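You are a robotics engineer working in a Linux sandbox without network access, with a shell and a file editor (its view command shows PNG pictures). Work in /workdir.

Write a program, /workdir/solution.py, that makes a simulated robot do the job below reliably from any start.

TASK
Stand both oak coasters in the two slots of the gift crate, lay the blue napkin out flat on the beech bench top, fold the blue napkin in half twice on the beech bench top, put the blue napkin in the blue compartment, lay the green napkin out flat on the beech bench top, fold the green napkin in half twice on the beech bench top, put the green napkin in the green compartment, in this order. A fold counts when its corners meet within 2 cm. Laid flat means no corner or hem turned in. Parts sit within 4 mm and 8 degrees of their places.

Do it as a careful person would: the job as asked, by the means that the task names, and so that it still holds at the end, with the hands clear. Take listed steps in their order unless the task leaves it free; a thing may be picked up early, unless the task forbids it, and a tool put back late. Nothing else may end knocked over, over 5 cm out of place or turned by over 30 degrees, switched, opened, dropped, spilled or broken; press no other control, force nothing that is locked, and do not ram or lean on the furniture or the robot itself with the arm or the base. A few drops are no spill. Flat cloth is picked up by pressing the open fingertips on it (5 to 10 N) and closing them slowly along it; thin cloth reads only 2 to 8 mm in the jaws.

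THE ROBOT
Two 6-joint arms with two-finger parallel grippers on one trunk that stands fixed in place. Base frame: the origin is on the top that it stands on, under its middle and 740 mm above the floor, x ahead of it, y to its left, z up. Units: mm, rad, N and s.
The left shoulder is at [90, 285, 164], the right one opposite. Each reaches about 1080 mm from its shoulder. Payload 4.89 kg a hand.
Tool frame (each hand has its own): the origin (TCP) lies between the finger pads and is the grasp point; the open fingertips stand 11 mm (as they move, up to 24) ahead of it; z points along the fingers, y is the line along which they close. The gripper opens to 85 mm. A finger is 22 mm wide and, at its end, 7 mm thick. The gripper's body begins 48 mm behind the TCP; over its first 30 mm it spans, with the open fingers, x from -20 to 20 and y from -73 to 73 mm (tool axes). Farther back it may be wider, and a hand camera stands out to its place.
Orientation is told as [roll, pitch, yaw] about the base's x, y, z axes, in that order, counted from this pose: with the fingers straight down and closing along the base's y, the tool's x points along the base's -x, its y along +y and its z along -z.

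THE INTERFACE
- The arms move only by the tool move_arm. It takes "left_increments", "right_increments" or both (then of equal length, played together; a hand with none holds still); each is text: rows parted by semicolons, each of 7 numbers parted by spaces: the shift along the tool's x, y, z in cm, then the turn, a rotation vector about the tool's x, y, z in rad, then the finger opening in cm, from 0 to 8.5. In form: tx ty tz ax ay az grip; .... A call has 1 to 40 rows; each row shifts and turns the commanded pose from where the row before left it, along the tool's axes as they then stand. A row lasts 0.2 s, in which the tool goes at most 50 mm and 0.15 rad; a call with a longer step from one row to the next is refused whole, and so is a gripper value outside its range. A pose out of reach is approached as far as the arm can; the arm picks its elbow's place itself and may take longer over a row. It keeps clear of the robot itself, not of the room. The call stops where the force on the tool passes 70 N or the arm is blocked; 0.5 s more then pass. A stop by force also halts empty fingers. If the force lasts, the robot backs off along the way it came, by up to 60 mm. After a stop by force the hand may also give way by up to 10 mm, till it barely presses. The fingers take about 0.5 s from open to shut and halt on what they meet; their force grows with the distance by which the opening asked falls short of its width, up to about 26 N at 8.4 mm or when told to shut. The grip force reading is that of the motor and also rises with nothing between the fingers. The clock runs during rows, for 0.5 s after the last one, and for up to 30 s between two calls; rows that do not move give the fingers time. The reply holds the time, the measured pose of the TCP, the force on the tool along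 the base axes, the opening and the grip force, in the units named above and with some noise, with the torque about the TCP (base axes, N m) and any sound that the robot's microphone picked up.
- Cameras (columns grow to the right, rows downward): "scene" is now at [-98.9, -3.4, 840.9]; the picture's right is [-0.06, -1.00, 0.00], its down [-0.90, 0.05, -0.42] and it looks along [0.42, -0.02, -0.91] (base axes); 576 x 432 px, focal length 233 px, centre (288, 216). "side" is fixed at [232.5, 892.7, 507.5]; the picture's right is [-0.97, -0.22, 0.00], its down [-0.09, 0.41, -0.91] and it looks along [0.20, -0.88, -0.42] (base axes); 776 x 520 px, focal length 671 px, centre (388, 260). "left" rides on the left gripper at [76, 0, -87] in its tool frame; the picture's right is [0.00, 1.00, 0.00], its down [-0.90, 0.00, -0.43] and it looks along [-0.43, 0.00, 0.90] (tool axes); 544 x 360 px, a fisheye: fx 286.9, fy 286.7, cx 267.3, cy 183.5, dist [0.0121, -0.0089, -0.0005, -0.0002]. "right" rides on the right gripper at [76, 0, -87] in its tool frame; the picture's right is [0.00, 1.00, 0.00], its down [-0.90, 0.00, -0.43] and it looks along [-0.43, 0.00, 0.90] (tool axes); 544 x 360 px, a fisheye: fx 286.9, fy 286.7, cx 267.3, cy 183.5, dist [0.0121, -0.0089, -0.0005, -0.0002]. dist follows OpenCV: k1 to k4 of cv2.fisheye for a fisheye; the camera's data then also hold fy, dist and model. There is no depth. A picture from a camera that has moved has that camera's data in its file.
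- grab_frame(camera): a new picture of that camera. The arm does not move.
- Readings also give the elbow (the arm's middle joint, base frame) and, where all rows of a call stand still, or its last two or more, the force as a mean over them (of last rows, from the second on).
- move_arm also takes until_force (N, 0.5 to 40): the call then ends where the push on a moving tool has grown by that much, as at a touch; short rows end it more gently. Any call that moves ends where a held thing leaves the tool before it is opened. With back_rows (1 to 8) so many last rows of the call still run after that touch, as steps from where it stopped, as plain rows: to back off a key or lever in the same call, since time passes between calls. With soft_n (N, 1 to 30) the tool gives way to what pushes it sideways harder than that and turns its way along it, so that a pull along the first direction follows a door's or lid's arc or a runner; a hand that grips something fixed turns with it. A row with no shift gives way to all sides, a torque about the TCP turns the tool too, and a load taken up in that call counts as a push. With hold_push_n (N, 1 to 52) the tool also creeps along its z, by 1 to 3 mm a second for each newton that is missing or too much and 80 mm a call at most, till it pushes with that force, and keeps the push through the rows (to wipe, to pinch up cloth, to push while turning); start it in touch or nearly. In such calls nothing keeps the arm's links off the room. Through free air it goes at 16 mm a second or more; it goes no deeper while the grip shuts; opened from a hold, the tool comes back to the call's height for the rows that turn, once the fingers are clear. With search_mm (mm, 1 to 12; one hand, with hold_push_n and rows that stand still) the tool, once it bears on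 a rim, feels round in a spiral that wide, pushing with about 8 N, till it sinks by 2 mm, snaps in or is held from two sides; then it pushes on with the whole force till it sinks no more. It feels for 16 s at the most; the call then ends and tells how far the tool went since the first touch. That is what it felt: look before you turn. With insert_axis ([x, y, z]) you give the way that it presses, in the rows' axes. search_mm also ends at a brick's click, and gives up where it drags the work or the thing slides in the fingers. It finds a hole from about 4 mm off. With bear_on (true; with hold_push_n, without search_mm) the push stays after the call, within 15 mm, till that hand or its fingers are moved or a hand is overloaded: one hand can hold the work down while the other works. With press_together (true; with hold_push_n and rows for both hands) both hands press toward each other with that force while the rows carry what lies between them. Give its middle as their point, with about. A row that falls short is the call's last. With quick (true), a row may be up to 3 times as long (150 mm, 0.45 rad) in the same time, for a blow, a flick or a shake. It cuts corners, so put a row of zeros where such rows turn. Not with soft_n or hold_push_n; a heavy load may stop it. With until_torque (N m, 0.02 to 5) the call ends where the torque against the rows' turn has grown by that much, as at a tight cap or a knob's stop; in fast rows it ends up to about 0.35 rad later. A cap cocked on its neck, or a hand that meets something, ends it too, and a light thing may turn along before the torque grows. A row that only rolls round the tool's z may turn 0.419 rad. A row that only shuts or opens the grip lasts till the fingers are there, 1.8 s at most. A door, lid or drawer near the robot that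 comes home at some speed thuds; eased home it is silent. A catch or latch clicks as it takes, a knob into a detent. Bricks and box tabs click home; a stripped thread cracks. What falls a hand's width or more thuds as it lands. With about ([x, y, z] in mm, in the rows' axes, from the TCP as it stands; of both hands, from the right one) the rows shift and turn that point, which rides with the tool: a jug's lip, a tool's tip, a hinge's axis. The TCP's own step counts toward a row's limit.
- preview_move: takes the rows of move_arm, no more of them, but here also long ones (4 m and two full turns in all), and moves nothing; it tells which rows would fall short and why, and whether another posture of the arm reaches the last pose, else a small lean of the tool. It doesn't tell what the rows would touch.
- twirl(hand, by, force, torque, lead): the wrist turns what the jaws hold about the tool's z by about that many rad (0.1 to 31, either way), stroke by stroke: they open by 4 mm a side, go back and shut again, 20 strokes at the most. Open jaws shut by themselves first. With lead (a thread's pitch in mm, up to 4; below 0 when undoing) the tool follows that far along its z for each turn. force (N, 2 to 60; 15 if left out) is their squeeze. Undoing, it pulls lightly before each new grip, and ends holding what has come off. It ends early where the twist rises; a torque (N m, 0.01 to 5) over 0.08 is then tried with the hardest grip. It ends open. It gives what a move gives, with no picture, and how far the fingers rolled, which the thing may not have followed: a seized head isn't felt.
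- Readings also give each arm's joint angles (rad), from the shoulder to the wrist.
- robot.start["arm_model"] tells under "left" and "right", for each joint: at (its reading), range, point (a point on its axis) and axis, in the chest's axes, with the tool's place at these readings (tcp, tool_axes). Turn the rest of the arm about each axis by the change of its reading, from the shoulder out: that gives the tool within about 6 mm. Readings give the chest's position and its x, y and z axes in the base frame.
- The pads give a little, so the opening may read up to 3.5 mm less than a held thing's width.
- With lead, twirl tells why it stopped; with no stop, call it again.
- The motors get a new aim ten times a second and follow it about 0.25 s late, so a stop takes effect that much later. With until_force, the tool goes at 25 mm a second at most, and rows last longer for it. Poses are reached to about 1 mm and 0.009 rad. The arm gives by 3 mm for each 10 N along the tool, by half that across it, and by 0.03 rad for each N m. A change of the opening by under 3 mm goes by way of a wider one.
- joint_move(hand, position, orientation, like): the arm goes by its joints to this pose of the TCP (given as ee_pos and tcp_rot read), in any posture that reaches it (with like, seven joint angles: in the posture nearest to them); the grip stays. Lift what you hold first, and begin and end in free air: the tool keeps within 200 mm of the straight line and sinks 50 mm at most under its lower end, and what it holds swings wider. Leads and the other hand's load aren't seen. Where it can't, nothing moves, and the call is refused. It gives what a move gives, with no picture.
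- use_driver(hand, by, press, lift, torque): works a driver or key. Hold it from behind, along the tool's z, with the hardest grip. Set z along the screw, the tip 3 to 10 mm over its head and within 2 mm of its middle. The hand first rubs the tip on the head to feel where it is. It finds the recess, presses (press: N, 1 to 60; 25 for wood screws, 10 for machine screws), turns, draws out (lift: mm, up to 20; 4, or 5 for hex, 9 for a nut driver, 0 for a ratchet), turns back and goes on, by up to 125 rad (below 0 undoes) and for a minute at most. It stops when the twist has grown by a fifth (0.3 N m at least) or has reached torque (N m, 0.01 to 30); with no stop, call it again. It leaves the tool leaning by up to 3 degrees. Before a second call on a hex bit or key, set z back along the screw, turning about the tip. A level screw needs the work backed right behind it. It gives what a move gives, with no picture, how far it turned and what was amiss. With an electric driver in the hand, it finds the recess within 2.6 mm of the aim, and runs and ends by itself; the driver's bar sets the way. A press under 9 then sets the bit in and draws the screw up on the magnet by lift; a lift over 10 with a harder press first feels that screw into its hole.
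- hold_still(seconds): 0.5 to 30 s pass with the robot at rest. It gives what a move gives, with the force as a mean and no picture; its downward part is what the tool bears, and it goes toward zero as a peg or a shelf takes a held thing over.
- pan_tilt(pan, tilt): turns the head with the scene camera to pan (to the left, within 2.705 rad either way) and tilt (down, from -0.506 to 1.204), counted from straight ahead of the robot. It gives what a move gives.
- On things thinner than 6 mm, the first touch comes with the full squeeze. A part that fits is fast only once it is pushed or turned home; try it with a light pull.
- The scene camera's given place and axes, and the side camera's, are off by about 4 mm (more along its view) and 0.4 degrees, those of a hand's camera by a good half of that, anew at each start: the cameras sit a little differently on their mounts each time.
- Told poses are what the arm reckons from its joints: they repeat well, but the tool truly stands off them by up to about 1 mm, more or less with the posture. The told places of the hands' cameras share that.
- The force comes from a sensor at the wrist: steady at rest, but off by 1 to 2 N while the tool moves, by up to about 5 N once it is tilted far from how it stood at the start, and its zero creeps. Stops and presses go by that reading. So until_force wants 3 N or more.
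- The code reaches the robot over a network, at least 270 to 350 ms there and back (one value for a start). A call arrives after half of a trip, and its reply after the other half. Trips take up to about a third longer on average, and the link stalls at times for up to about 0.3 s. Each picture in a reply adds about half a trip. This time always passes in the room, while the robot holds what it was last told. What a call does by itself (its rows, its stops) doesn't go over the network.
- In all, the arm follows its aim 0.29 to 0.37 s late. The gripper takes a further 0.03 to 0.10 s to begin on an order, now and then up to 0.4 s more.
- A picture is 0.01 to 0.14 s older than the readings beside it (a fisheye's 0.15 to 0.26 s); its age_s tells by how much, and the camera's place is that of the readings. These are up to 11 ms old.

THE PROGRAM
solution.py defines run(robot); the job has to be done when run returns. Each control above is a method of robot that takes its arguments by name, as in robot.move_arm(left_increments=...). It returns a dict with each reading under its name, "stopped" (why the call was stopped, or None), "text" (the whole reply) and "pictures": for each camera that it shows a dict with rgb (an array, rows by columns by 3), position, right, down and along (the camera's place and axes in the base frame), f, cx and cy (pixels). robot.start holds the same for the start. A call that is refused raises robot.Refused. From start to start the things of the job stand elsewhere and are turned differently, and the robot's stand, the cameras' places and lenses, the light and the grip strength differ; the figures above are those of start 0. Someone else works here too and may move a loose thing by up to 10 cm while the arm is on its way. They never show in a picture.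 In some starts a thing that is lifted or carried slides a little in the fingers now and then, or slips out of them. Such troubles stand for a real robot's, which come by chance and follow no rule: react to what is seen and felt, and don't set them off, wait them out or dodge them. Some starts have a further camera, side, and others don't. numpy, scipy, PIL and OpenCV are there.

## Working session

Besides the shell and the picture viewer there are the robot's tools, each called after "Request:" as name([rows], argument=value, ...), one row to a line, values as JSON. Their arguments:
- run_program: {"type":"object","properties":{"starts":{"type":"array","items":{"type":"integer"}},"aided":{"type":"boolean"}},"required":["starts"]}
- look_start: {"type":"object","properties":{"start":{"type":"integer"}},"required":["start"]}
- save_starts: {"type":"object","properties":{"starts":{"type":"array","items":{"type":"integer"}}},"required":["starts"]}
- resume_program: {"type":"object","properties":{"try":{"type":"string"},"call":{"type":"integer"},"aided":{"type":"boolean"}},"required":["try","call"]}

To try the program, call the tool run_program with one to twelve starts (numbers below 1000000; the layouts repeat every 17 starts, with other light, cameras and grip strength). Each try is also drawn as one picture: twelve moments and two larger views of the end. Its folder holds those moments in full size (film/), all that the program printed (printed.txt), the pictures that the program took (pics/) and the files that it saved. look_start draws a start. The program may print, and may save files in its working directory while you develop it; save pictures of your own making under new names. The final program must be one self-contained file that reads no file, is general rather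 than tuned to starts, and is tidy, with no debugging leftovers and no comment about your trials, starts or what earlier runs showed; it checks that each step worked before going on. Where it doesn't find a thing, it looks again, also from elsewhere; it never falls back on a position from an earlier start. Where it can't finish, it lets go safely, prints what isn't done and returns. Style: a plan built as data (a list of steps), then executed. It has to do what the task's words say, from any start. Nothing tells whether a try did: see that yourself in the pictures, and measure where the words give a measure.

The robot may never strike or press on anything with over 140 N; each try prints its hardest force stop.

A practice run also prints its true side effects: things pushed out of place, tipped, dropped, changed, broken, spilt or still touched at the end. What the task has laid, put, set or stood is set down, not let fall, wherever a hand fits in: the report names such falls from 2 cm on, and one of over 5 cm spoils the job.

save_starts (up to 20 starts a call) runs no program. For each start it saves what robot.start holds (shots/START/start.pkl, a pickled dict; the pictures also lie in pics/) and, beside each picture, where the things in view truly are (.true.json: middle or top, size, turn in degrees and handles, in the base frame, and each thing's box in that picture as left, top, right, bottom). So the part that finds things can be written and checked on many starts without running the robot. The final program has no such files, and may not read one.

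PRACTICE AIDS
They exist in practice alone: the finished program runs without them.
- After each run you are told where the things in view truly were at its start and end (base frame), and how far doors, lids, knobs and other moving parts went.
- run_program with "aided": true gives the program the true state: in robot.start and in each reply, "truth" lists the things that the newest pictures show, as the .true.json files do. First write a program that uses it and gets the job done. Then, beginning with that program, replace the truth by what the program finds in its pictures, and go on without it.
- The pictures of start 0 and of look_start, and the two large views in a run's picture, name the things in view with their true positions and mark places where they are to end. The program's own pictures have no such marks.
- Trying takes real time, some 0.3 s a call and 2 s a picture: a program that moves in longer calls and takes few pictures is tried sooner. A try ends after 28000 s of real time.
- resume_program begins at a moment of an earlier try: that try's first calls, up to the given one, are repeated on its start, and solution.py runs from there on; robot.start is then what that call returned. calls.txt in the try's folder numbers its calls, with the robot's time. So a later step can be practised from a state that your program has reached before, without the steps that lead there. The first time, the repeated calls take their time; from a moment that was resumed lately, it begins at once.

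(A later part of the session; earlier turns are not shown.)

```bash
cd /workdir; cat src/napkin.py | sed -n 331,650p
```

```text
            arms.move(*[{holder: fingers_at(grip, way * y, z, 0)} for y, z in ((-120, 270), (120, 8))], step=20)
            self.release([holder], way)


# ---------------------------------------------------------------- the napkins

class Napkin:
    """One napkin on its way from a heap to its compartment."""

    def __init__(self, moves, colour):
        self.moves, self.bench, self.arms, self.colour = moves, moves.bench, moves.arms, colour
        self.side = "left" if COMPARTMENT_Y[colour] > 0 else "right"
        self.outline = None  # as last seen; None once it may have moved
        self.handled = False
        self.held_side = np.zeros(2)  # the side by which it was last laid down is a fold more often than a hem
        self.hem_lays = 0  # since it was last shaken out
        self.stretches = self.strokes = 0  # since it was last laid down
        self.folds = 0  # that it is known to have
        self.attempts = 0  # at folding it
        self.misses = []  # places where a pinch caught nothing
        self.loose_side = None  # while it lies in layers, the side on which their corners are

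    def look_at(self, spot):
        """The patch of its colour that is nearest to a spot, seen from above that spot."""
        hand = "left" if spot[1] > -130 else "right"
        place = np.minimum(spot + [42, 0], [560, np.inf])
        place = ARM_BASE[hand] + unit(place - ARM_BASE[hand]) * max(length(place - ARM_BASE[hand]), 300)
        self.arms.route({hand: Pose([*place, 300], turned(0, 0.15), OPEN), OTHER[hand]: parked(OTHER[hand])})
        view = self.bench.look(hand)
        mask = colour_mask(view, self.colour, zoom=2)
        view.blank(mask, self.bench.compartment(self.colour), (COMPARTMENT + 4,) * 2, [RIM_TOP], zoom=2)
        found = [outline for outline in patches(view, mask, self.colour, 3.0)
                 if 60 < outline.middle[0] < 720 and abs(outline.middle[1] - self.bench.crate.middle[1]) < 600
                 and min(length(outline.middle - base) for base in ARM_BASE.values()) > 170]
        return max(found, key=lambda outline: outline.depth(spot), default=None)

    def look_round(self, spot):
        for _ in range(3):
            outline = self.look_at(spot)
            if outline is None or length(outline.middle - spot) < 50:
                break
            spot = outline.middle
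        return outline

    def find(self):
        beside = np.array([0, 280 * OUTWARD[self.side]])
        outline = self.look_round(WORK_SPOT if self.handled else self.bench.crate.at(beside))
        if outline is None:
            crate = self.bench.look_at_crate()
            outline = self.bench.contents(self.colour)
            for spot in (crate.at(beside), WORK_SPOT, crate.middle, crate.at(-beside)):
                outline = outline or self.look_round(spot)
        if outline is None:
            raise Trouble(f"the {self.colour} napkin is not to be seen")
        return outline

    def seen(self):
        if self.outline is None:
            COLOUR[0] = self.colour + " napkin"  #dev
            self.outline = self.find()
            q = self.outline.quad()  #dev
            say(self.arms, "seen area %.2f quad %s sides %s dents %s" % (self.outline.area / SIDE ** 2, q.round().astype(int).tolist(), side_lengths(q).round(), self.outline.dents(q).round()), COLOUR[0], [])  #dev
        return self.outline

    def take_in_hand(self):
        """The outline to work by, which is out of date from then on."""
        outline, self.outline = self.seen(), None
        return outline

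    def have_room(self, grips, opening=40.0):
        return all(self.bench.has_room(hand, grip.point, grip.yaw, opening) for hand, grip in grips.items())

    def pinch(self, grips, **options):
        """Pinches with each hand, or else smooths the pleats out again."""
        if not self.moves.pinch(grips, **options):
            self.misses += [grip.point for grip in grips.values()]
            self.moves.unpinch(grips)
            raise Trouble("the pinch did not catch the cloth")
        self.handled, self.folds, self.stretches, self.strokes, self.misses = True, 0, 0, 0, []

    def missed_near(self, point):
        return sum(length(point - miss) < 20 for miss in self.misses)

    # laying it out

    def best_tip(self, outline):
        """The hand and the grip for the most corner-like tip of the outline, or else for any part of the cloth."""
        places = [(corner.doubt + rank, corner.tip + corner.inward * inset, corner.inward, bearing(corner.inward) + turn)
                  for corner in outline.corners() for rank, inset, turn in ((0, 16, np.pi / 2), (0.7, 22, 0))]
        if self.loose_side is not None:
            tip, inward = outline.points[np.argmax(outline.points @ self.loose_side)], -self.loose_side
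            places += [(rank, tip + inward * 36, inward, bearing(inward) + turn) for rank, turn in ((-5, np.pi / 2), (-4, 0))]
        inside = grid(*[np.arange(low, high, 15.0) for low, high in zip(outline.points.min(0), outline.points.max(0))])
        places += [(30 - outline.depth(point) / 5, point, unit(outline.middle - point), self.bench.crate.yaw + turn)
                   for point in inside.reshape(-1, 2) if outline.depth(point) > 6 for turn in (0, np.pi / 2)]
        options = []
        for cost, point, inward, across in places:
            for hand in HANDS:
                middle = mid_yaw(hand, point)
                for yaw in nearest_angle(across + np.array([0, np.pi]), middle):
                    worry = 10 * self.missed_near(point) + abs(yaw - middle) / 20 - OUTWARD[hand] * point[1] / 1000
                    options.append((cost + worry, hand, Grip(point, inward, yaw)))
        for _, hand, grip in sorted(options, key=lambda option: option[0]):
            if OUTWARD[hand] * grip.point[1] > -160 and self.have_room({hand: grip}):
                log("tip %.1f" % _, hand, grip.point, "yaw %.2f" % grip.yaw)  #dev
                return hand, grip
        raise Trouble(f"there is no room to pinch the {self.colour} napkin")

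    def best_hem(self, outline, square):
        """Grips for the stretch of the outline that is most surely a free hem; None if none is sure enough."""
        if square:
            corners = outline.quad()
            hems = [((dent + abs(SIDE - length(b - a)) / 2) / 5, a, b)
                    for dent, (a, b) in zip(outline.dents(corners), sides(corners))]
        else:
            hems = outline.hems()
        options = []
        for doubt, a, b in hems:
            grips = hem_grips(a, b)
            doubt += (3 if square else 12) * max(cross(self.held_side, unit(b - a)) - 0.5, 0)
            doubt += 1.5 * max(self.missed_near(grip.point) for grip in grips.values()) ** 2
            if doubt < 7.5 and self.have_room(grips):
                options.append((doubt, grips))
        log("hems", [(round(float(d), 1), [g.point.round().tolist() for g in gs.values()]) for d, gs in sorted(options, key=lambda o: o[0])[:2]], "square" * int(square), "lays", self.hem_lays)  #dev
        return min(options, key=lambda option: option[0])[1] if options else None

    def shake_out(self, outline):
        """Hangs the napkin up by a tip, takes a hem with the other hand and lays it down spread between the two."""
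        holder, grip = self.best_tip(outline)
        self.arms.route({OTHER[holder]: parked(OTHER[holder])})
        opening, press = (40.0, 7.0) if self.loose_side is None or self.misses else (34.0, 6.0)  # a small one takes one layer
        self.pinch({holder: grip}, opening=opening, press=press, level=2.0, clear=60.0)
        self.hem_lays, self.loose_side = 0, None
        self.moves.hang(holder)
        upper_face = heading(bearing(grip.inward) - grip.yaw)
        for _ in range(3):
            body = self.moves.scan(holder, self.colour)
            if len(body) and body[:, 2].min() > -225:
                self.loose_side = np.array([0.0, -OUTWARD[holder]])
                raise Trouble("the napkin does not come open as it hangs")
            if len(body) and self.moves.take_hem(holder, body, upper_face):
                self.held_side = self.moves.spread_and_lay(holder)
                return
        raise Trouble("the second hand did not catch the hanging napkin")

    def smooth(self, corners):
        """Stretches the napkin across its near and its far end, and pulls it square as it does so."""
        far_left, near_left, near_right, far_right = facing(corners, heading(np.pi / 2))
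        along = unit(far_left + far_right - near_left - near_right)
        skew = along * ((far_right + near_right - far_left - near_left) @ along) / 2
        self.stretches += 1
        log("SMOOTH skew", skew)  #dev
        for part in (0.16, 0.84):
            self.moves.stretch(near_left + (far_left - near_left) * part, near_right + (far_right - near_right) * part, 0.4 * skew)

    def stroke_a_corner(self, outline):
        """Strokes out the corner that is turned in the most; tells whether there was one that a hand could reach."""
        corners = outline.quad()
        for corner in sorted([corner for corner in corners if outline.depth(corner) < -7], key=outline.depth):
            inward = unit(corners.mean(0) - corner)
            depth = float(np.clip(20 - 2 * outline.depth(corner), 45, 95))
            point, reach = corner + inward * depth, min(depth, OPEN)
            middle = point - inward * reach / 2
            for hand in HANDS if point[1] > 0 else HANDS[::-1]:
                yaw = nearest_angle(bearing(inward) + np.pi / 2, mid_yaw(hand, point), np.pi)
                away = middle - ARM_BASE[hand]
                aside = left_of(inward) * np.sign(cross(inward, away)) * np.clip(280 - length(away), 0, 40) * 1.6
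                if self.bench.has_room(hand, middle + aside, yaw, reach):
                    log("STROKE", hand, corner, "dent %.0f" % -outline.depth(corner), aside)  #dev
                    self.strokes += 1
                    self.moves.stroke_out(hand, Grip(point, inward, yaw, aside / 220), reach)
                    return True
        return False

    def open_up(self):
        """One round of laying out: smoothing it, laying it by a hem if one lies free, or else shaking it out."""
        outline = self.take_in_hand()
        corners = outline.quad()
        spans = side_lengths(corners)
        square = outline.area > 0.76 * SIDE ** 2 and spans.min() > SIDE - 65 and spans.max() < SIDE + 20
        if square and self.hem_lays and self.is_squarely_placed(corners):
            if self.stretches and self.strokes < 2 and self.stroke_a_corner(outline):
                return
            if self.stretches < 2:
                return self.smooth(corners)
        grips = self.best_hem(outline, square) if self.hem_lays < 3 and self.loose_side is None else None
        if grips is None:
            return self.shake_out(outline)
        self.pinch(grips)
        self.hem_lays += 1
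        self.held_side = self.moves.lay_by_hem(grips)

    def is_squarely_placed(self, corners):
        grips = self.first_fold(corners)
        return abs(grips["left"].yaw) < 0.3 and abs(corners.mean(0)[1]) < 90 and self.have_room(grips)

    def is_flat(self):
        """Whether it lies smooth and square, with no corner or hem turned in."""
        outline = self.seen()
        corners, tips = outline.quad(), outline.tips()
        spans, diagonals = side_lengths(tips), np.linalg.norm(tips[:2] - tips[2:], axis=1)
        lenience = 3 * (self.stretches > 1)
        log("flat? spans", spans, "diagonals", diagonals)  #dev
        return (self.stretches > 0 and spans.min() > SIDE - 11 - lenience and spans.max() < SIDE + 12
                and np.ptp(diagonals) < 15 + 3 * lenience and outline.area > 0.92 * SIDE ** 2
                and outline.dents(corners).max() < 8 + lenience and self.is_squarely_placed(corners))

    # folding it

    def open_hand(self):
        """The hand on whose side the hems meet in the first fold: the hem by which it was laid down goes underneath."""
        return "right" if self.held_side[1] > 0.5 else "left"

    def first_fold(self, corners):
        """Grips on the line that halves the flat napkin from near to far."""
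        a, b, c, d = facing(corners, heading(np.pi / 2))
        near, far, hand = (b + c) / 2, (a + d) / 2, self.open_hand()
        along = unit(far - near)
        way, yaw = -OUTWARD[hand] * left_of(along), bearing(along)
        return {hand: Grip(near + 22 * along, way, yaw), OTHER[hand]: Grip(far - 22 * along, way, yaw)}

    def ends(self, corners):
        """The near and the far end of a napkin that has been folded, each as its open corner and its other one."""
        far_right, far_left, near_left, near_right = facing(corners, heading(0))
        order = 1 if self.open_hand() == "left" else -1
        return (near_left, near_right)[::order], (far_left, far_right)[::order]

    def end_grips(self, end, depth, aside=0.0, apart=82.0):
        """Grips for both hands, side by side, that lie so far beyond an end; the one at the open corner first."""
        hand, out = self.open_hand(), unit(end[0] - end[1])
        ahead = -OUTWARD[hand] * left_of(out)
        first = end[0] + depth * ahead + (aside - 20) * out
        return {hand: Grip(first, ahead, bearing(-out), 0.12 * out),
                OTHER[hand]: Grip(first - apart * out, ahead, bearing(out), -0.22 * out)}

    def fold_once(self):
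        grips = self.first_fold(self.take_in_hand().tips())
        self.attempts += 1
        order_corners(self); tell(self.arms, "flat")  #dev
        self.pinch(grips, opening=39.0, press=9.0)
        self.loose_side = unit(np.array([1.0, OUTWARD[self.open_hand()]]))
        self.moves.halve(grips, np.array([0.0, -OUTWARD[self.open_hand()]]))
        self.folds = 1
        tell(self.arms, "halved")  #dev

    def is_all_held(self):
        """Whether no layer of the end that is raised lies behind on the bench."""
        hand = self.open_hand()
        view, hold = self.bench.look(hand), self.arms.aim[hand].fingertips()[:2]
        behind = hold + grid(np.arange(-110.0, -20.0, 2.0), np.arange(-70.0, 71.0, 2.0))
        log("behind", 4 * view.sample(colour_mask(view, self.colour), behind, 5.0).sum())  #dev
        return 4 * view.sample(colour_mask(view, self.colour), behind, 5.0).sum() < 250

    def fold_again(self):
        near, far = self.ends(self.take_in_hand().tips())
        opening = END_DEPTH - 5
        log("near", near, "far", far)  #dev
        self.pinch(self.end_grips(near, END_DEPTH - opening / 2), opening=opening, press=8.0, level=1.0, slide=1.0, twice=True)
        self.moves.turn_over(self.end_grips(near, END_DEPTH), self.end_grips(far, OVERSHOOT - END_DEPTH, 5.5), self.is_all_held)
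        grips = self.end_grips(far, OVERSHOOT - 88)
        for _ in range(2):
            self.moves.smooth_down({hand: grip._replace(inward=-grip.inward) for hand, grip in grips.items()}, 84.0)
            tell(self.arms, "swept")  #dev
        self.folds = 2

    def leeway(self):
        """By how much a fold's outline may be off beyond the usual, once several attempts have creased the cloth."""
        return 3.0 * max(self.attempts - 2, 0)

    def is_halved(self):
        if self.folds != 1:
            return False
        outline = self.seen()
        corners = facing(outline.quad(), heading(-np.pi / 2))
        shortfall = np.tile([SIDE, SIDE / 2], 2) - side_lengths(corners)
        excess = side_lengths(facing(outline.box(), heading(-np.pi / 2)))[:2] - [SIDE, SIDE / 2]
        log("halved?", shortfall, excess, outline.dents(corners))  #dev
        return max(shortfall.max() - 15, *(excess - [13, 8]), outline.dents(corners).max() - 13) < self.leeway()

    def is_quartered(self):
        if self.folds != 2:
            return False
        outline = self.seen()
        corners = outline.quad()
        excess = side_lengths(corners) - SIDE / 2
        log("quartered?", excess, outline.dents(corners))  #dev
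        return max(-excess.min() - 12, excess.max() - 13, outline.dents(corners).max() - 14) < self.leeway()

    # putting it away

    def stow(self):
        """Takes the folded napkin by the middle of its last fold and lays it into its compartment."""
        hand, home = self.side, self.bench.compartment(self.colour)
        _, _, left, right = facing(self.take_in_hand().quad(), heading(0))
        inward, opening, yaw = left_of(unit(right - left)), FOLD_DEPTH + 10, -OUTWARD[hand] * np.pi / 2
        grip = Grip((left + right) / 2 + (FOLD_DEPTH - opening / 2) * inward, inward, bearing(inward) + yaw)
        self.arms.route({OTHER[hand]: parked(OTHER[hand])})
        self.pinch({hand: grip}, opening=opening, press=9.0, clear=25.0, slide=1.0, drop=2.6, shut=FIRM_GRIP)
        self.folds = 2
        tell(self.arms, "regripped")  #dev
        start = grip._replace(point=grip.point + inward * (opening - FIRM_GRIP) / 2)
        self.moves.carry(hand, start, Grip(home.at([-LANDING, 0]), heading(home.yaw), home.yaw + yaw))
        tell(self.arms, "stowed")  #dev

    def is_stowed(self):
        """Whether it lies folded in its compartment, with nothing of it hanging over the rim."""
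        self.bench.look_at_crate()
        if self.folds != 2 or self.bench.contents(self.colour) is None:
            return False
        if self.bench.overhang(self.colour) > 300:
            self.folds = 0
        return self.folds == 2
```

```bash
cd /workdir; grep -E "^(seen|flat\?|hems|SMOOTH|STROKE|tip|take|TROUBLE)" runs/060_start157/log.txt | cut -c1-260; ls runs/060_start157/snaps | head -80 | tr '\n' ' '; cat tools/crop.py
```

```text
seen area 0.22 quad [[342, -270], [508, -342], [520, -251], [397, -198]] sides [181.  92. 134.  90.] dents [17. 17. 20. 20.] t 125.6  TRUE [([[453,-302,1],[529,-297,2],[520,-264,9],[360,-245,1]],0.23,60.0)]
flat? spans [180.7  83.8 125.2  81.9] diagonals [176.6 166.6]
hems []  lays 0
tip 1.2 right [ 358.2 -253.4] yaw 1.50
take: length 294 tip [15.2 11.6] spot [-46.9 -11. ] costs [21, -139] cross -0.76
taken t 171.0 L [336, -97, 309] o2.0 f[-1, -3, 0] R [345, -162, 537] o2.0 f[0, 0, 0] TRUE [([[364,-164,310],[372,-192,217],[309,-140,353],[346,-176,503]],0.14,537.0)]
seen area 0.53 quad [[98, 99], [102, -145], [266, -125], [204, 115]] sides [244. 165. 248. 107.] dents [5. 6. 7. 5.] t 196.1  TRUE [([[176,93,9],[201,107,1],[262,-127,1],[127,-143,2]],0.55,31.0)]
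flat? spans [241.8 162.8 246.6 113.1] diagonals [279.1 279.7]
hems [(5.3, [[186.0, 87.0], [226.0, -112.0]])]  lays 0
seen area 0.79 quad [[102, 144], [107, -46], [355, -50], [346, 164]] sides [190. 248. 214. 244.] dents [4. 7. 7. 6.] t 237.3  TRUE [([[100,-44,3],[114,143,12],[341,166,1],[349,-49,1]],0.79,29.0)]
flat? spans [195.9 246.5 211.3 240.4] diagonals [317.7 316.8]
SMOOTH skew [0.3 0. ]
seen area 0.89 quad [[108, 167], [112, -53], [347, -73], [343, 187]] sides [220. 236. 259. 236.] dents [10. 10. 10.  4.] t 268.8  TRUE [([[103,-43,3],[117,145,1],[341,190,1],[347,-66,1]],0.9,22.0)]
flat? spans [207.3 239.  251.6 238.6] diagonals [331.4 329.4]
STROKE right [346.9 -72.5] dent 10 [0. 0.]
seen area 0.89 quad [[107, 167], [111, -53], [346, -71], [344, 186]] sides [221. 235. 257. 238.] dents [10. 11. 11.  5.] t 287.2  TRUE [([[103,-44,3],[117,145,1],[341,189,1],[346,-63,2]],0.9,22.0)]
flat? spans [208.2 236.7 248.9 240.2] diagonals [329.2 330.1]
STROKE right [345.9 -70.7] dent 11 [0. 0.]
seen area 0.89 quad [[107, 167], [111, -53], [346, -69], [344, 186]] sides [221. 236. 255. 238.] dents [11. 11. 10.  5.] t 305.7  TRUE [([[103,-44,3],[117,145,1],[341,189,1],[347,-62,1]],0.89,22.0)]
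flat? spans [208.7 237.4 248.3 240.1] diagonals [329.7 330. ]
SMOOTH skew [1.8 0. ]
seen area 0.92 quad [[102, 173], [108, -60], [345, -73], [343, 184]] sides [234. 237. 257. 241.] dents [14.  9.  9. 14.] t 337.6  TRUE [([[102,-54,4],[113,139,2],[342,187,1],[348,-67,1]],0.92,17.0)]
flat? spans [216.6 239.4 250.7 240.3] diagonals [332.7 336.2]
hems [(2.5, [[311.0, 164.0], [313.0, -53.0]]), (3.1, [[130.0, -30.0], [327.0, -40.0]])] square lays 1
seen area 0.92 quad [[97, 187], [117, -57], [346, -45], [354, 189]] sides [245. 229. 234. 258.] dents [12. 10. 10. 10.] t 379.6  TRUE [([[341,-48,3],[143,-43,1],[92,185,2],[344,194,3]],0.91,21.0)]
flat? spans [246.4 214.  237.3 250. ] diagonals [337.8 331.5]
SMOOTH skew [-0.8 -0. ]
seen area 0.94 quad [[95, 193], [113, -55], [341, -51], [345, 199]] sides [248. 227. 250. 250.] dents [18. 18.  2.  3.] t 411.4  TRUE [([[342,-53,3],[145,-33,1],[93,194,3],[345,203,3]],0.93,18.0)]
flat? spans [245.7 215.8 250.2 247.1] diagonals [344.8 332.7]
STROKE right [113.3 -54.7] dent 18 [-0.  0.]
seen area 0.95 quad [[80, 173], [94, -76], [330, -64], [330, 180]] sides [249. 237. 244. 250.] dents [21. 21.  1.  2.] t 431.7  TRUE [([[331,-68,3],[129,-52,3],[75,174,3],[328,186,3]],0.95,12.0)]
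flat? spans [248.2 225.  246.9 247.5] diagonals [345.6 338.5]
STROKE right [ 94.  -75.7] dent 21 [-0.  0.]
seen area 0.95 quad [[64, 154], [82, -95], [317, -82], [315, 162]] sides [250. 235. 244. 251.] dents [17. 17.  1.  3.] t 452.3  TRUE [([[317,-87,3],[115,-76,3],[61,155,3],[314,167,3]],0.95,10.0)]
flat? spans [249.9 223.6 246.  248. ] diagonals [346.1 337.8]
hems [(0.9, [[283.0, 141.0], [285.0, -62.0]]), (3.5, [[97.0, 136.0], [113.0, -73.0]])] square lays 2
seen area 0.86 quad [[97, -40], [349, -45], [356, 166], [111, 181]] sides [252. 211. 245. 222.] dents [23. 23.  8.  4.] t 494.9  TRUE [([[350,169,1],[323,-8,2],[95,-42,2],[113,199,1]],0.86,24.0)]
flat? spans [247.6 206.2 248.5 231.1] diagonals [333.5 327.4]
SMOOTH skew [-1.6  0.1]
seen area 0.89 quad [[103, -45], [333, -59], [351, 168], [114, 203]] sides [231. 228. 239. 248.] dents [30. 30.  5. 10.] t 526.8  TRUE [([[347,195,1],[309,-12,3],[94,-37,2],[113,207,4]],0.89,14.0)]
flat? spans [222.6 226.7 239.2 245. ] diagonals [332.  327.7]
STROKE left [333.3 -59.2] dent 30 [-0. -0.]
seen area 0.93 quad [[130, -79], [369, -87], [371, 154], [130, 167]] sides [239. 240. 242. 246.] dents [29. 29.  2.  7.] t 542.6  TRUE [([[373,166,1],[339,-42,2],[122,-72,2],[128,172,4]],0.93,11.0)]
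flat? spans [231.2 235.5 246.2 242.3] diagonals [341.  334.2]
STROKE right [129.9 -79.2] dent 7 [-0.  0.]
seen area 0.93 quad [[131, -78], [369, -86], [371, 153], [130, 167]] sides [239. 240. 242. 245.] dents [29. 29.  2.  5.] t 561.0  TRUE [([[373,166,1],[339,-42,2],[120,-73,2],[128,172,4]],0.92,11.0)]
flat? spans [232.5 234.6 246.1 242.9] diagonals [341.9 333.8]
SMOOTH skew [10.3 -0.5]
seen area 0.94 quad [[126, -82], [364, -90], [376, 154], [133, 166]] sides [238. 244. 244. 248.] dents [31. 31.  2.  5.] t 590.8  TRUE [([[380,163,1],[336,-42,3],[119,-79,1],[131,171,1]],0.94,12.0)]
flat? spans [228.1 237.4 247.  247.3] diagonals [350.3 327.6]
tip 0.8 right [135.9 -67.9] yaw 2.26
take: length 324 tip [-5.4 -8.5] spot [-35.2  -8.6] costs [40, -152] cross -0.96
taken t 634.6 L [321, -111, 277] o1.6 f[-1, -2, 0] R [346, -160, 537] o1.6 f[0, 0, -1] TRUE [([[335,-162,179],[350,-156,309],[346,-161,513],[367,-129,299]],0.09,524.0)]
seen area 0.61 quad [[88, 122], [112, -158], [288, -34], [161, 175]] sides [282. 214. 245.  91.] dents [1. 2. 2. 1.] t 659.4  TRUE [([[161,177,10],[157,54,5],[125,-168,14],[290,-34,1]],0.62,22.0)]
flat? spans [288.4 223.3 247.5  96.1] diagonals [258.1 347.4]
hems [(4.2, [[146.0, 146.0], [252.0, -37.0]])]  lays 0
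seen area 0.88 quad [[102, 184], [134, -50], [382, -41], [351, 175]] sides [236. 247. 219. 249.] dents [24. 24.  6.  5.] t 700.6  TRUE [([[101,184,5],[151,-12,20],[379,-38,7],[347,183,1]],0.87,21.0)]
flat? spans [224.1 242.5 217.2 243. ] diagonals [354.2 299.5]
SMOOTH skew [31.9 -0. ]
seen area 0.93 quad [[112, 183], [132, -56], [372, -61], [355, 188]] sides [240. 240. 250. 243.] dents [26. 26.  3.  3.] t 731.9  TRUE [([[106,183,5],[150,-17,21],[374,-61,5],[356,190,1]],0.93,21.0)]
flat? spans [230.  236.6 247.2 245.1] diagonals [358.  318.6]
STROKE right [132.2 -56.4] dent 26 [-0.  0.]
seen area 0.96 quad [[110, 182], [122, -63], [369, -61], [353, 180]] sides [246. 246. 242. 244.] dents [7. 7. 2. 2.] t 753.0  TRUE [([[104,184,5],[124,-51,23],[370,-64,5],[353,184,1]],0.94,23.0)]
flat? spans [246.  249.2 242.  244.9] diagonals [357.7 336.4]
STROKE right [122.2 -63.3] dent 7 [-0.  0.]
seen area 0.96 quad [[110, 182], [122, -65], [368, -61], [354, 180]] sides [247. 247. 242. 244.] dents [7. 7. 2. 2.] t 773.4  TRUE [([[104,184,5],[122,-53,23],[370,-64,5],[353,184,1]],0.95,23.0)]
flat? spans [246.4 249.8 242.  244.9] diagonals [357.2 337.7]
SMOOTH skew [12.3  0. ]
seen area 0.96 quad [[112, 185], [123, -59], [365, -67], [356, 183]] sides [244. 242. 250. 244.] dents [6. 6. 3. 3.] t 804.6  TRUE [([[106,186,5],[123,-47,23],[367,-68,4],[357,184,1]],0.94,23.0)]
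flat? spans [242.4 245.5 247.9 246.2] diagonals [357.5 336.4]
flat? spans [242.4 245.5 247.9 246.2] diagonals [357.5 336.4]
001_searchcrate_scene.json 001_searchcrate_scene.png 002_lookatcrate_left.json 002_lookatcrate_left.png 003_lookatcrate_left.json 003_lookatcrate_left.png 004_lookatcrate_left.json 004_lookatcrate_left.png 005_lookfor_left.json 005_lookfor_left.png 006_lookfor_left.json 006_lookfor_left.png 007_lookatcrate_left.json 007_lookatcrate_left.png 008_lookatcrate_left.json 008_lookatcrate_left.png 009_lookatcrate_left.json 009_lookatcrate_left.png 010_lookfor_left.json 010_lookfor_left.png 011_lookfor_left.json 011_lookfor_left.png 012_lookatcrate_left.json 012_lookatcrate_left.png 013_lookatcrate_left.json 013_lookatcrate_left.png 014_lookatcrate_left.json 014_lookatcrate_left.png 015_notebackgrounds_left.json 015_notebackgrounds_left.png 016_notebackgrounds_right.json 016_notebackgrounds_right.png 017_lookat_right.json 017_lookat_right.png 018_lookat_right.json 018_lookat_right.png 019_scan_left.json 019_scan_left.png 020_scan_left.json 020_scan_left.png 021_scan_left.json 021_scan_left.png 022_scan_left.json 022_scan_left.png 023_scan_left.json 023_scan_left.png 024_scan_left.json 024_scan_left.png 025_lookat_left.json 025_lookat_left.png 026_lookat_left.json 026_lookat_left.png 027_lookat_left.json 027_lookat_left.png 028_lookat_left.json 028_lookat_left.png 029_lookat_left.json 029_lookat_left.png 030_lookat_left.json 030_lookat_left.png 031_lookat_left.json 031_lookat_left.png 032_lookat_left.json 032_lookat_left.png 033_lookat_left.json 033_lookat_left.png 034_lookat_left.json 034_lookat_left.png 035_lookat_left.json 035_lookat_left.png 036_lookat_left.json 036_lookat_left.png 037_lookat_left.json 037_lookat_left.png 038_lookat_left.json 038_lookat_left.png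 039_lookat_left.json 039_lookat_left.png 040_lookat_left.json 040_lookat_left.png import sys,glob,os
from PIL import Image, ImageDraw
# crop.py cols scale x0,y0,x1,y1 run_start:pattern ...
cols,sc=int(sys.argv[1]),float(sys.argv[2]); box=[int(a) for a in sys.argv[3].split(',')]
ims=[]
for a in sys.argv[4:]:
    r,p=a.split(':'); n,s=r.split('_')
    for f in sorted(glob.glob('/workdir/runs/%s_start%s/snaps/*%s*.png'%(n,s,p))):
        i=Image.open(f).convert('RGB').crop(box); i=i.resize((int(i.width*sc),int(i.height*sc)),Image.LANCZOS)
        ImageDraw.Draw(i).text((3,3),f.split('/')[3].split('start')[1]+' '+os.path.basename(f)[:-4],fill=(255,0,255)); ims.append(i)
w,h=ims[0].size
W=Image.new('RGB',(w*cols,h*((len(ims)+cols-1)//cols)))
for k,i in enumerate(ims): W.paste(i,((k%cols)*w,(k//cols)*h))
W.save('/workdir/view/a.png')
```

```bash
cd /workdir; for s in 160 162; do echo == $s; grep -E "^(seen|flat\?|hems|SMOOTH|STROKE|tip|take:|TROUBLE|DONE put)" runs/060_start$s/log.txt | sed -n '/DONE put/,$p' | cut -c1-260; done
```

```text
== 160
DONE put the blue napkin in its compartment t 400.1 call 170
seen area 0.39 quad [[334, 275], [499, 141], [573, 267], [422, 351]] sides [212. 146. 173. 117.] dents [32. 32. 13. 13.] t 404.0  TRUE [([[502,227,1],[565,269,11],[560,286,4],[340,278,1]],0.39,49.0)]
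flat? spans [200.1 141.4 178.9 101.6] diagonals [235.9 210.7]
hems []  lays 0
tip 0.6 left [358.  278.2] yaw 1.52
take: length 315 tip [1.3 0.3] spot [55.1 23.9] costs [-129, 12] cross -0.71
seen area 0.69 quad [[107, -154], [218, -144], [313, 70], [102, 167]] sides [112. 235. 233. 322.] dents [46.  3. 16. 46.] t 470.9  TRUE [([[316,68,5],[217,-155,1],[175,-59,1],[116,144,12]],0.69,20.0)]
flat? spans [111.2 233.  230.1 320.7] diagonals [302.3 331.8]
hems [(1.5, [[193.0, -121.0], [276.0, 62.0]]), (5.3, [[126.0, 125.0], [281.0, 47.0]])]  lays 0
TROUBLE lay the green napkin out flat the left hand lost its hold
seen area 0.37 quad [[193, 124], [216, -174], [292, -128], [303, 89]] sides [299.  89. 218. 115.] dents [24. 17. 17. 24.] t 511.2  TRUE [([[270,-13,1],[233,-184,1],[201,-12,1],[246,102,11]],0.38,35.0)]
flat? spans [303.4 102.6 203.7 101. ] diagonals [256.1 280.3]
hems []  lays 1
tip 3.3 right [ 227.7 -170.2] yaw -0.09
take: length 291 tip [20.5 47.7] spot [63.3 -2.7] costs [-163, 68] cross 0.99
seen area 0.64 quad [[104, 132], [115, -136], [298, -71], [225, 159]] sides [268. 194. 241. 124.] dents [13.  5. 15. 15.] t 575.4  TRUE [([[204,85,3],[137,-134,1],[297,-73,1],[206,137,3]],0.64,16.0)]
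flat? spans [266.7 200.9 239.3 127.3] diagonals [276.2 321. ]
hems [(5.7, [[207.0, 111.0], [256.0, -63.0]]), (6.9, [[174.0, 127.0], [255.0, -67.0]])]  lays 0
seen area 0.87 quad [[82, 197], [111, -65], [352, -42], [334, 145]] sides [263. 243. 187. 258.] dents [28.  7.  6. 28.] t 616.8  TRUE [([[107,-59,1],[341,-41,17],[331,139,1],[110,164,1]],0.86,23.0)]
flat? spans [247.9 244.2 184.3 246.8] diagonals [344.7 305.1]
SMOOTH skew [36.3 -2.1]
seen area 0.90 quad [[90, 189], [120, -55], [363, -36], [332, 190]] sides [246. 244. 229. 242.] dents [18. 10. 14. 18.] t 648.3  TRUE [([[115,-51,1],[354,-35,5],[334,167,1],[116,169,1]],0.89,16.0)]
flat? spans [237.5 243.9 214.2 239.4] diagonals [343.8 316.8]
STROKE left [ 89.6 189.4] dent 18 [-27.2 -31.7]
seen area 0.91 quad [[85, 195], [120, -55], [362, -33], [332, 188]] sides [252. 244. 224. 247.] dents [21. 11. 11. 21.] t 670.7  TRUE [([[115,-51,1],[353,-34,5],[334,167,1],[113,173,1]],0.89,14.0)]
flat? spans [242.3 243.2 212.2 243.4] diagonals [348.  316.4]
STROKE left [ 85.1 194.6] dent 21 [-31.3 -36.1]
seen area 0.90 quad [[74, 207], [107, -44], [350, -23], [326, 188]] sides [253. 244. 212. 252.] dents [21. 10. 10. 21.] t 693.5  TRUE [([[103,-41,1],[341,-24,5],[327,171,1],[102,183,1]],0.89,16.0)]
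flat? spans [242.7 243.3 203.6 250. ] diagonals [348.1 315.2]
SMOOTH skew [27.3  0.1]
seen area 0.90 quad [[90, 215], [107, -34], [346, -37], [334, 186]] sides [249. 239. 223. 246.] dents [21.  9.  9. 21.] t 725.2  TRUE [([[103,-33,1],[338,-37,7],[339,174,1],[116,188,1]],0.88,13.0)]
flat? spans [240.7 239.9 217.7 244.4] diagonals [348.8 316.9]
hems [(2.9, [[128.0, -2.0], [327.0, -4.0]]), (4.4, [[303.0, 165.0], [313.0, -18.0]])] square lays 1
seen area 0.95 quad [[106, 46], [112, -202], [364, -200], [352, 34]] sides [248. 252. 234. 246.] dents [18.  6.  6. 18.] t 763.6  TRUE [([[109,-200,1],[358,-199,4],[356,31,1],[127,21,1]],0.93,13.0)]
flat? spans [240.4 253.8 224.6 244.7] diagonals [346.5 334.8]
SMOOTH skew [13.4 -0.2]
seen area 0.98 quad [[109, 45], [112, -205], [359, -211], [356, 39]] sides [250. 247. 250. 247.] dents [17.  4.  4. 17.] t 794.9  TRUE [([[108,-203,1],[358,-209,5],[360,39,1],[129,22,1]],0.96,12.0)]
flat? spans [244.6 249.  244.4 246.6] diagonals [351.2 345. ]
STROKE left [109.   45.4] dent 17 [-0. -0.]
seen area 0.98 quad [[104, 49], [109, -204], [357, -205], [355, 37]] sides [253. 248. 242. 251.] dents [18.  3.  3. 18.] t 817.6  TRUE [([[106,-202,1],[356,-204,5],[358,38,1],[126,26,1]],0.97,12.0)]
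flat? spans [246.7 249.4 238.1 249.2] diagonals [350.6 344.8]
STROKE left [103.7  49.2] dent 18 [-0. -0.]
== 162
DONE put the blue napkin in its compartment t 415.0 call 184
seen area 0.31 quad [[355, 265], [517, 194], [573, 305], [398, 350]] sides [177. 125. 182.  95.] dents [12. 14. 14.  8.] t 418.6  TRUE [([[471,253,10],[571,287,3],[556,305,6],[357,273,2]],0.31,57.0)]
flat? spans [168.3 118.8 183.7  90.9] diagonals [220.4 187.1]
hems []  lays 0
tip 0.7 left [373.4 275.9] yaw -1.33
take: length 294 tip [-0.6 11.8] spot [-43.6 -23.2] costs [21, -131] cross 0.70
seen area 0.74 quad [[106, -122], [229, -171], [319, 63], [96, 146]] sides [132. 251. 238. 268.] dents [ 4.  4. 19. 19.] t 484.6  TRUE [([[323,60,1],[229,-173,1],[189,-73,1],[108,127,13]],0.72,19.0)]
flat? spans [136.5 248.9 234.8 264.5] diagonals [284.5 339.2]
hems [(1.0, [[204.0, -139.0], [283.0, 54.0]]), (4.3, [[128.0, 109.0], [289.0, 39.0]])]  lays 0
seen area 0.85 quad [[93, -189], [341, -153], [365, 38], [116, 54]] sides [250. 192. 250. 244.] dents [11. 22. 22. 11.] t 524.0  TRUE [([[349,-162,1],[111,-197,1],[113,49,10],[349,22,14]],0.84,20.0)]
flat? spans [248.8 179.6 244.  244.8] diagonals [341.5 304.6]
SMOOTH skew [-32.   -1.2]
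seen area 0.92 quad [[100, -189], [344, -208], [367, 32], [121, 40]] sides [244. 242. 246. 230.] dents [ 6. 23. 23.  6.] t 555.0  TRUE [([[347,-217,1],[114,-206,1],[116,34,9],[349,16,14]],0.9,15.0)]
flat? spans [247.4 235.2 240.8 235.1] diagonals [339.4 338.4]
SMOOTH skew [-9.1  0.5]
seen area 0.93 quad [[103, -205], [351, -209], [359, 32], [116, 29]] sides [247. 241. 243. 235.] dents [ 7. 24. 24.  7.] t 586.6  TRUE [([[353,-223,1],[117,-220,1],[111,23,9],[344,13,14]],0.92,14.0)]
flat? spans [248.3 241.7 236.9 239.6] diagonals [340.  343.4]
STROKE right [359.3  32.2] dent 24 [-0.  0.]
seen area 0.95 quad [[103, -205], [352, -209], [362, 32], [115, 29]] sides [248. 241. 247. 234.] dents [6. 9. 9. 6.] t 607.0  TRUE [([[353,-223,1],[118,-220,1],[110,23,9],[356,22,7]],0.93,14.0)]
flat? spans [248.6 250.6 251.1 239.5] diagonals [355.4 344.4]
flat? spans [248.6 250.6 251.1 239.5] diagonals [355.4 344.4]
seen area 0.51 quad [[97, -42], [348, -54], [362, 73], [95, 78]] sides [251. 128. 267. 120.] dents [ 8. 16. 16. 14.] t 636.9  TRUE [([[363,58,1],[113,87,1],[92,56,9],[340,66,8]],0.51,16.0)]
flat? spans [249.8 116.9 264.2 131.1] diagonals [286.7 283.6]
flat? spans [249.8 116.9 264.2 131.1] diagonals [286.7 283.6]
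tip -5.0 left [332.7  31.1] yaw -0.79
take: length 282 tip [-15.1  12.4] spot [16.3 21.3] costs [-72, -17] cross -0.41
seen area 0.71 quad [[87, -90], [172, -170], [324, 44], [107, 176]] sides [116. 262. 253. 267.] dents [ 9. 10. 39. 39.] t 709.2  TRUE [([[186,-37,1],[173,-165,1],[322,37,1],[134,111,5]],0.7,23.0)]
flat? spans [113.9 249.8 252.2 270.8] diagonals [269.5 346.9]
hems [(1.5, [[160.0, -128.0], [280.0, 39.0]]), (6.1, [[157.0, 114.0], [283.0, 22.0]])]  lays 0
seen area 0.91 quad [[120, 50], [101, -196], [342, -177], [367, 49]] sides [247. 242. 227. 247.] dents [ 9.  9. 15. 15.] t 747.6  TRUE [([[118,49,1],[108,-195,1],[362,-170,1],[356,39,8]],0.88,16.0)]
flat? spans [243.4 248.8 217.8 239.4] diagonals [323.5 347.2]
SMOOTH skew [-30.7  -1.2]
seen area 0.97 quad [[119, 49], [110, -199], [361, -188], [357, 66]] sides [248. 251. 254. 238.] dents [ 7.  7. 12. 12.] t 778.6  TRUE [([[115,47,1],[114,-196,1],[366,-186,1],[351,60,4]],0.96,10.0)]
flat? spans [243.6 249.7 246.1 234.8] diagonals [339.3 349.4]
STROKE left [356.8  65.6] dent 12 [ 0. -0.]
seen area 0.98 quad [[118, 50], [111, -199], [362, -185], [359, 66]] sides [249. 251. 252. 241.] dents [7. 7. 5. 5.] t 796.4  TRUE [([[115,48,1],[116,-196,1],[367,-184,1],[360,63,6]],0.95,8.0)]
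flat? spans [244.7 249.1 250.  241.4] diagonals [339.5 356.9]
STROKE right [ 111.1 -198.6] dent 7 [-38.3  36.8]
seen area 0.98 quad [[118, 50], [112, -199], [362, -185], [359, 66]] sides [250. 251. 251. 242.] dents [6. 6. 5. 5.] t 816.5  TRUE [([[115,48,1],[116,-199,1],[367,-184,1],[360,63,6]],0.95,8.0)]
flat? spans [246.6 249.2 249.9 241.3] diagonals [339.3 358.3]
SMOOTH skew [-17.4  -1.1]
```

```bash
cd /workdir; ls runs/060_start166/snaps | grep png | tail -32 | tr '\n' ' '; echo; ls runs/060_start167/snaps | grep png | tail -22 | tr '\n' ' '; cat src/dev.py | sed -n 1,57p
```

```text
034_lookat_left.png 035_lookat_left.png 036_lookat_left.png 037_lookat_left.png 038_isallheld_right.png 039_lookat_left.png 040_lookat_left.png 041_lookatcrate_left.png 042_lookatcrate_left.png 043_lookat_left.png 044_scan_right.png 045_scan_right.png 046_scan_right.png 047_scan_right.png 048_scan_right.png 049_scan_right.png 050_lookat_left.png 051_lookat_left.png 052_lookat_left.png 053_lookat_left.png 054_lookat_left.png 055_lookat_left.png 056_lookat_left.png 057_lookat_left.png 058_lookat_left.png 059_lookat_left.png 060_lookat_left.png 061_lookat_left.png 062_isallheld_left.png 063_lookat_left.png 064_lookat_left.png 065_lookatcrate_left.png 
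035_lookat_left.png 036_lookatcrate_left.png 037_lookatcrate_left.png 038_lookat_left.png 039_scan_right.png 040_scan_right.png 041_scan_right.png 042_scan_right.png 043_scan_right.png 044_scan_right.png 045_lookat_left.png 046_lookat_left.png 047_lookat_left.png 048_lookat_left.png 049_lookat_left.png 050_lookat_left.png 051_lookat_left.png 052_isallheld_left.png 053_lookat_left.png 054_lookat_left.png 055_lookatcrate_left.png 056_lookatcrate_left.png # ---- development helpers (not part of the final program)
import os, time, json, inspect, traceback
from PIL import Image
np.set_printoptions(precision=1, suppress=True, linewidth=250)
NS, CALLS, COLOUR, VAR = [0], [0], ["blue napkin"], {}
def log(*a):
    with open("log.txt", "a") as f: print(*a, file=f)
def things(reply, name): return [t for t in reply.get("truth") or [] if t["name"] == name]
def truth(arms, name):
    return [(np.array(t["own_corners"]).astype(int).tolist(), t["lies_open"], t["top_z"]) if "own_corners" in t else (t["centre"], t.get("yaw"), t.get("tilt")) for t in things(LAST[0] or arms.reply, name)]
LAST = [None]
def say(arms, tag, name, hands=("left", "right")):
    r = arms.reply
    s = " ".join("%s %s o%.1f f%s" % (h[0].upper(), np.round(r[h + "_ee_pos"]).astype(int).tolist(), r[h + "_opening"], np.round(r[h + "_wrist_force"]).astype(int).tolist()) for h in hands)
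    log(tag, "t", r["t"], s, "TRUE", str(truth(arms, name)).replace(" ", ""))
def snap(arms, cam):
    q = arms.robot.grab_frame(camera=cam)
    NS[0] += 1
    os.makedirs("snaps", exist_ok=True)
    base = "snaps/%03d_%s_%s" % (NS[0], inspect.stack()[2].function.replace("_", ""), cam)
    p = q["pictures"][cam]
    Image.fromarray(p["rgb"]).save(base + ".png")
    d = {k: (v.tolist() if hasattr(v, "tolist") else v) for k, v in p.items() if k != "rgb"}
    d["truth"] = q.get("truth"); d["t"] = arms.reply["t"]; d["call"] = CALLS[0]; d["colour"] = COLOUR[0]
    json.dump(d, open(base + ".json", "w"))
    return View(p)
def start_no(): return int(os.getcwd().split("start")[-1].split("_")[0])
class Counting:
    def __init__(self, robot): self._r = robot
    def __getattr__(self, k):
        f = getattr(self._r, k)
        if k not in ("move_arm", "grab_frame", "pan_tilt", "hold_still"): return f
        def g(**kw):
            CALLS[0] += 1
            LAST[0] = f(**kw)
            return LAST[0]
        return g
def shot(arms, tag, cams=("left", "right")):
    for cam in cams:
        q = arms.robot.grab_frame(camera=cam); NS[0] += 1
        base = "snaps/%03d_%s_%s" % (NS[0], tag.replace(" ", ""), cam); p = q["pictures"][cam]
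        os.makedirs("snaps", exist_ok=True); Image.fromarray(p["rgb"]).save(base + ".png")
        d = {k: (v.tolist() if hasattr(v, "tolist") else v) for k, v in p.items() if k != "rgb"}
        d["truth"] = q.get("truth"); d["t"] = arms.reply["t"]; d["call"] = CALLS[0]; d["colour"] = COLOUR[0]
        json.dump(d, open(base + ".json", "w"))
ORDER = [[0, 1, 2, 3]]
def tell(arms, tag, cams=()):
    if VAR.get("shots"): shot(arms, tag, cams)
    t = things(LAST[0] or {}, COLOUR[0])
    c = np.array(t[0]["own_corners"], float)[ORDER[0]] if t else np.zeros((4, 3))
    log("T", tag, str(c.round().astype(int).tolist()).replace(" ", ""), "gap %.0f" % max(length(p - q) for p in c for q in c), "open %.1f %.1f" % (arms.opening("left"), arms.opening("right")))
def order_corners(nap):
    t = things(LAST[0] or {}, COLOUR[0])
    if not t: return
    c = np.array(t[0]["own_corners"], float); m = c.mean(0); s = {"left": 1, "right": -1}[nap.open_hand()]
    ORDER[0] = sorted(range(4), key=lambda i: (c[i, 0] > m[0], s * c[i, 1] > s * m[1]))
    log("open hand", nap.open_hand(), COLOUR[0])
```

```bash
cd /workdir; python3 tools/crop.py 3 1.0 0,0,544,360 060_166:039_ 060_166:063_ 060_167:053_ 060_166:041_ 060_166:065_ 060_167:055_
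```

```text
(no output)
```

View /workdir/view/a.png

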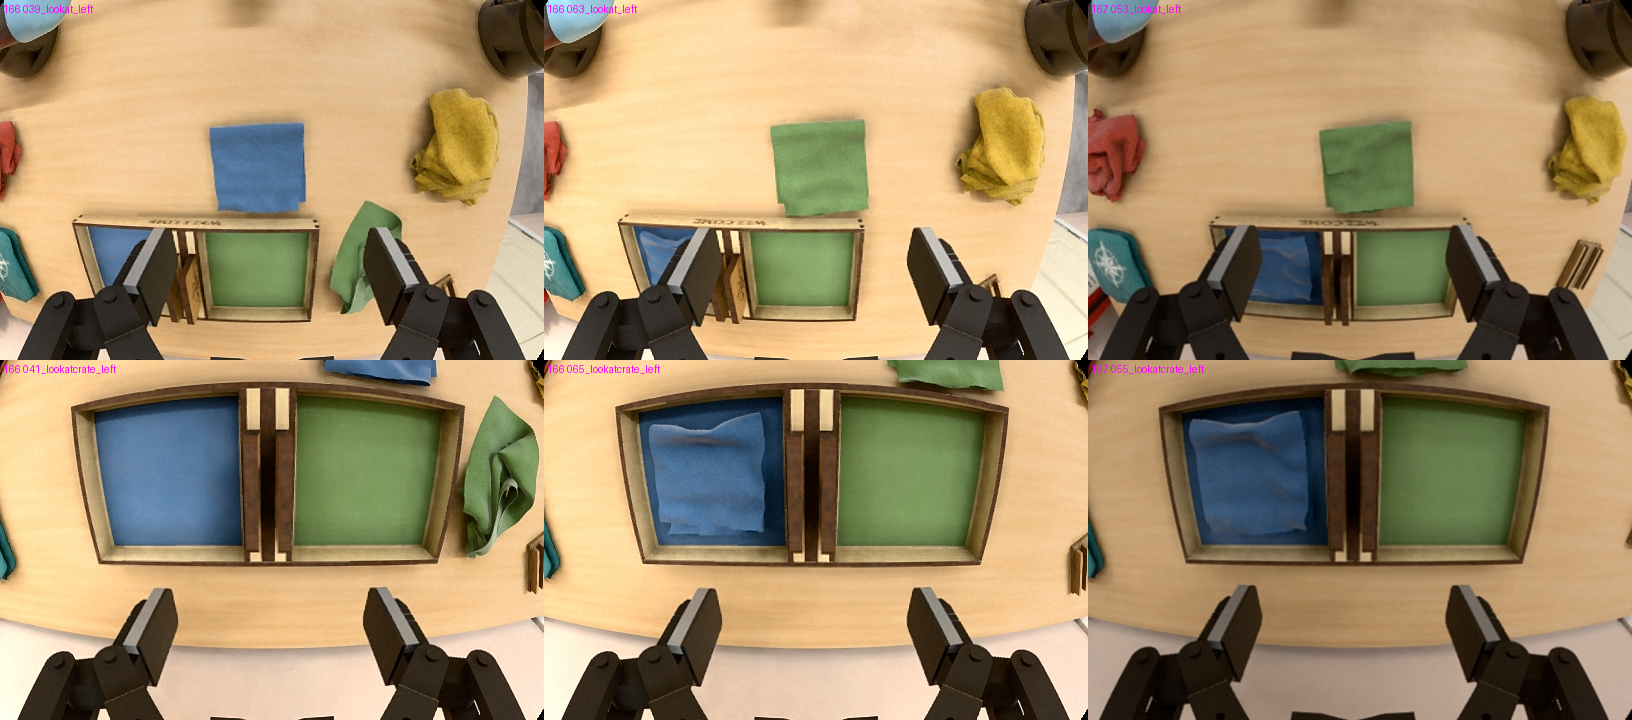

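```bash
cd /workdir; python3 tools/crop.py 2 1.8 60,10,480,230 060_166:065_ 060_167:056_ 060_159:0[56]?_lookatcrate 060_158:0[56]?_lookatcrate; ls runs/060_start166/film | tail -5; grep -E "^(T |pinched|unpinched)" runs/060_start167/log.txt | tail -22 | cut -c1-220
```

```text
07_336s.png
08_469s.png
09_653s.png
10_727s.png
11_836s.png
T landed [[526,-195,10],[543,-193,7],[529,-190,7],[526,-192,7]] gap 17 open 84.1 3.6
unpinched t 442.2 R [423, -134, 32] o29.5 f[2, 0, 3] TRUE [([[541,-193,7],[524,-195,10],[528,-190,7],[525,-192,7]],0.25,29.0)]
T stowed [[524,-196,10],[541,-193,7],[528,-190,7],[525,-192,7]] gap 18 open 84.1 29.2
pinched t 466.9 L [392, 279, 25] o2.0 f[0, 0, 10] TRUE [([[503,239,1],[590,247,3],[532,265,26],[392,276,11]],0.22,47.0)]
pinched t 530.3 R [144, -136, 25] o2.0 f[-1, 0, 1] L [232, 51, 26] o2.0 f[1, 0, 1] TRUE [([[253,65,1],[159,-164,1],[194,-30,2],[62,143,4]],0.57,23.0)]
unpinched t 551.1 L [334, -154, 23] o43.9 f[1, 2, 6] R [120, -154, 24] o44.5 f[0, 1, 3] TRUE [([[349,-176,1],[100,-202,1],[69,12,1],[313,51,6]],0.87,19.0)]
T flat [[102,-217,1],[69,28,1],[353,-176,1],[318,70,3]] gap 359 open 83.2 83.5
pinched t 602.5 L [111, -90, 25] o2.0 f[1, 0, 10] R [312, -56, 25] o2.0 f[1, -1, 5] TRUE [([[355,-161,1],[102,-205,1],[68,15,1],[320,56,4]],0.87,20.0)]
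T halved [[94,74,1],[98,73,2],[351,69,1],[352,68,4]] gap 258 open 39.6 40.3
pinched t 641.6 L [141, 57, 27] o3.2 f[2, -1, 1] R [144, -34, 27] o5.9 f[0, 0, 2] TRUE [([[352,71,1],[136,70,0],[140,72,4],[353,70,3]],0.42,19.0)]
T raised [[196,66,46],[202,73,57],[355,71,1],[356,70,3]] gap 166 open 3.2 2.3
T released [[310,72,13],[318,78,10],[355,74,1],[356,73,7]] gap 47 open 18.0 18.0
unpinched t 661.7 L [316, 53, 17] o84.8 f[0, 1, 2] R [312, -34, 23] o84.1 f[0, -1, 1] TRUE [([[356,83,1],[366,75,4],[347,80,12],[359,82,1]],0.24,28.0)]
T swept [[360,79,17],[352,82,16],[357,82,1],[360,82,1]] gap 17 open 84.4 84.1
unpinched t 673.9 L [316, 52, 17] o84.8 f[0, 1, 4] R [312, -32, 23] o84.4 f[0, -1, 1] TRUE [([[356,83,1],[360,85,15],[360,84,13],[359,84,1]],0.25,17.0)]
T swept [[360,85,16],[359,85,14],[356,83,1],[359,83,1]] gap 16 open 84.1 84.4
pinched t 699.9 L [285, 20, 25] o6.5 f[-2, -1, 9] TRUE [([[363,82,1],[369,83,14],[369,83,14],[367,82,1]],0.21,26.0)]
T regripped [[369,83,14],[369,83,14],[363,82,1],[367,82,1]] gap 14 open 6.5 84.4
T hanging [[649,138,74],[653,131,72],[609,137,44],[628,121,60]] gap 52 open 2.9 84.4
T landed [[530,141,17],[533,139,21],[551,141,9],[539,122,8]] gap 23 open 2.9 84.4
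unpinched t 722.6 L [425, 84, 32] o29.2 f[1, 1, 4] TRUE [([[551,141,9],[530,140,17],[533,139,20],[537,122,8]],0.24,30.0)]
T stowed [[530,140,17],[533,139,20],[551,141,9],[538,122,8]] gap 23 open 28.8 84.4
```

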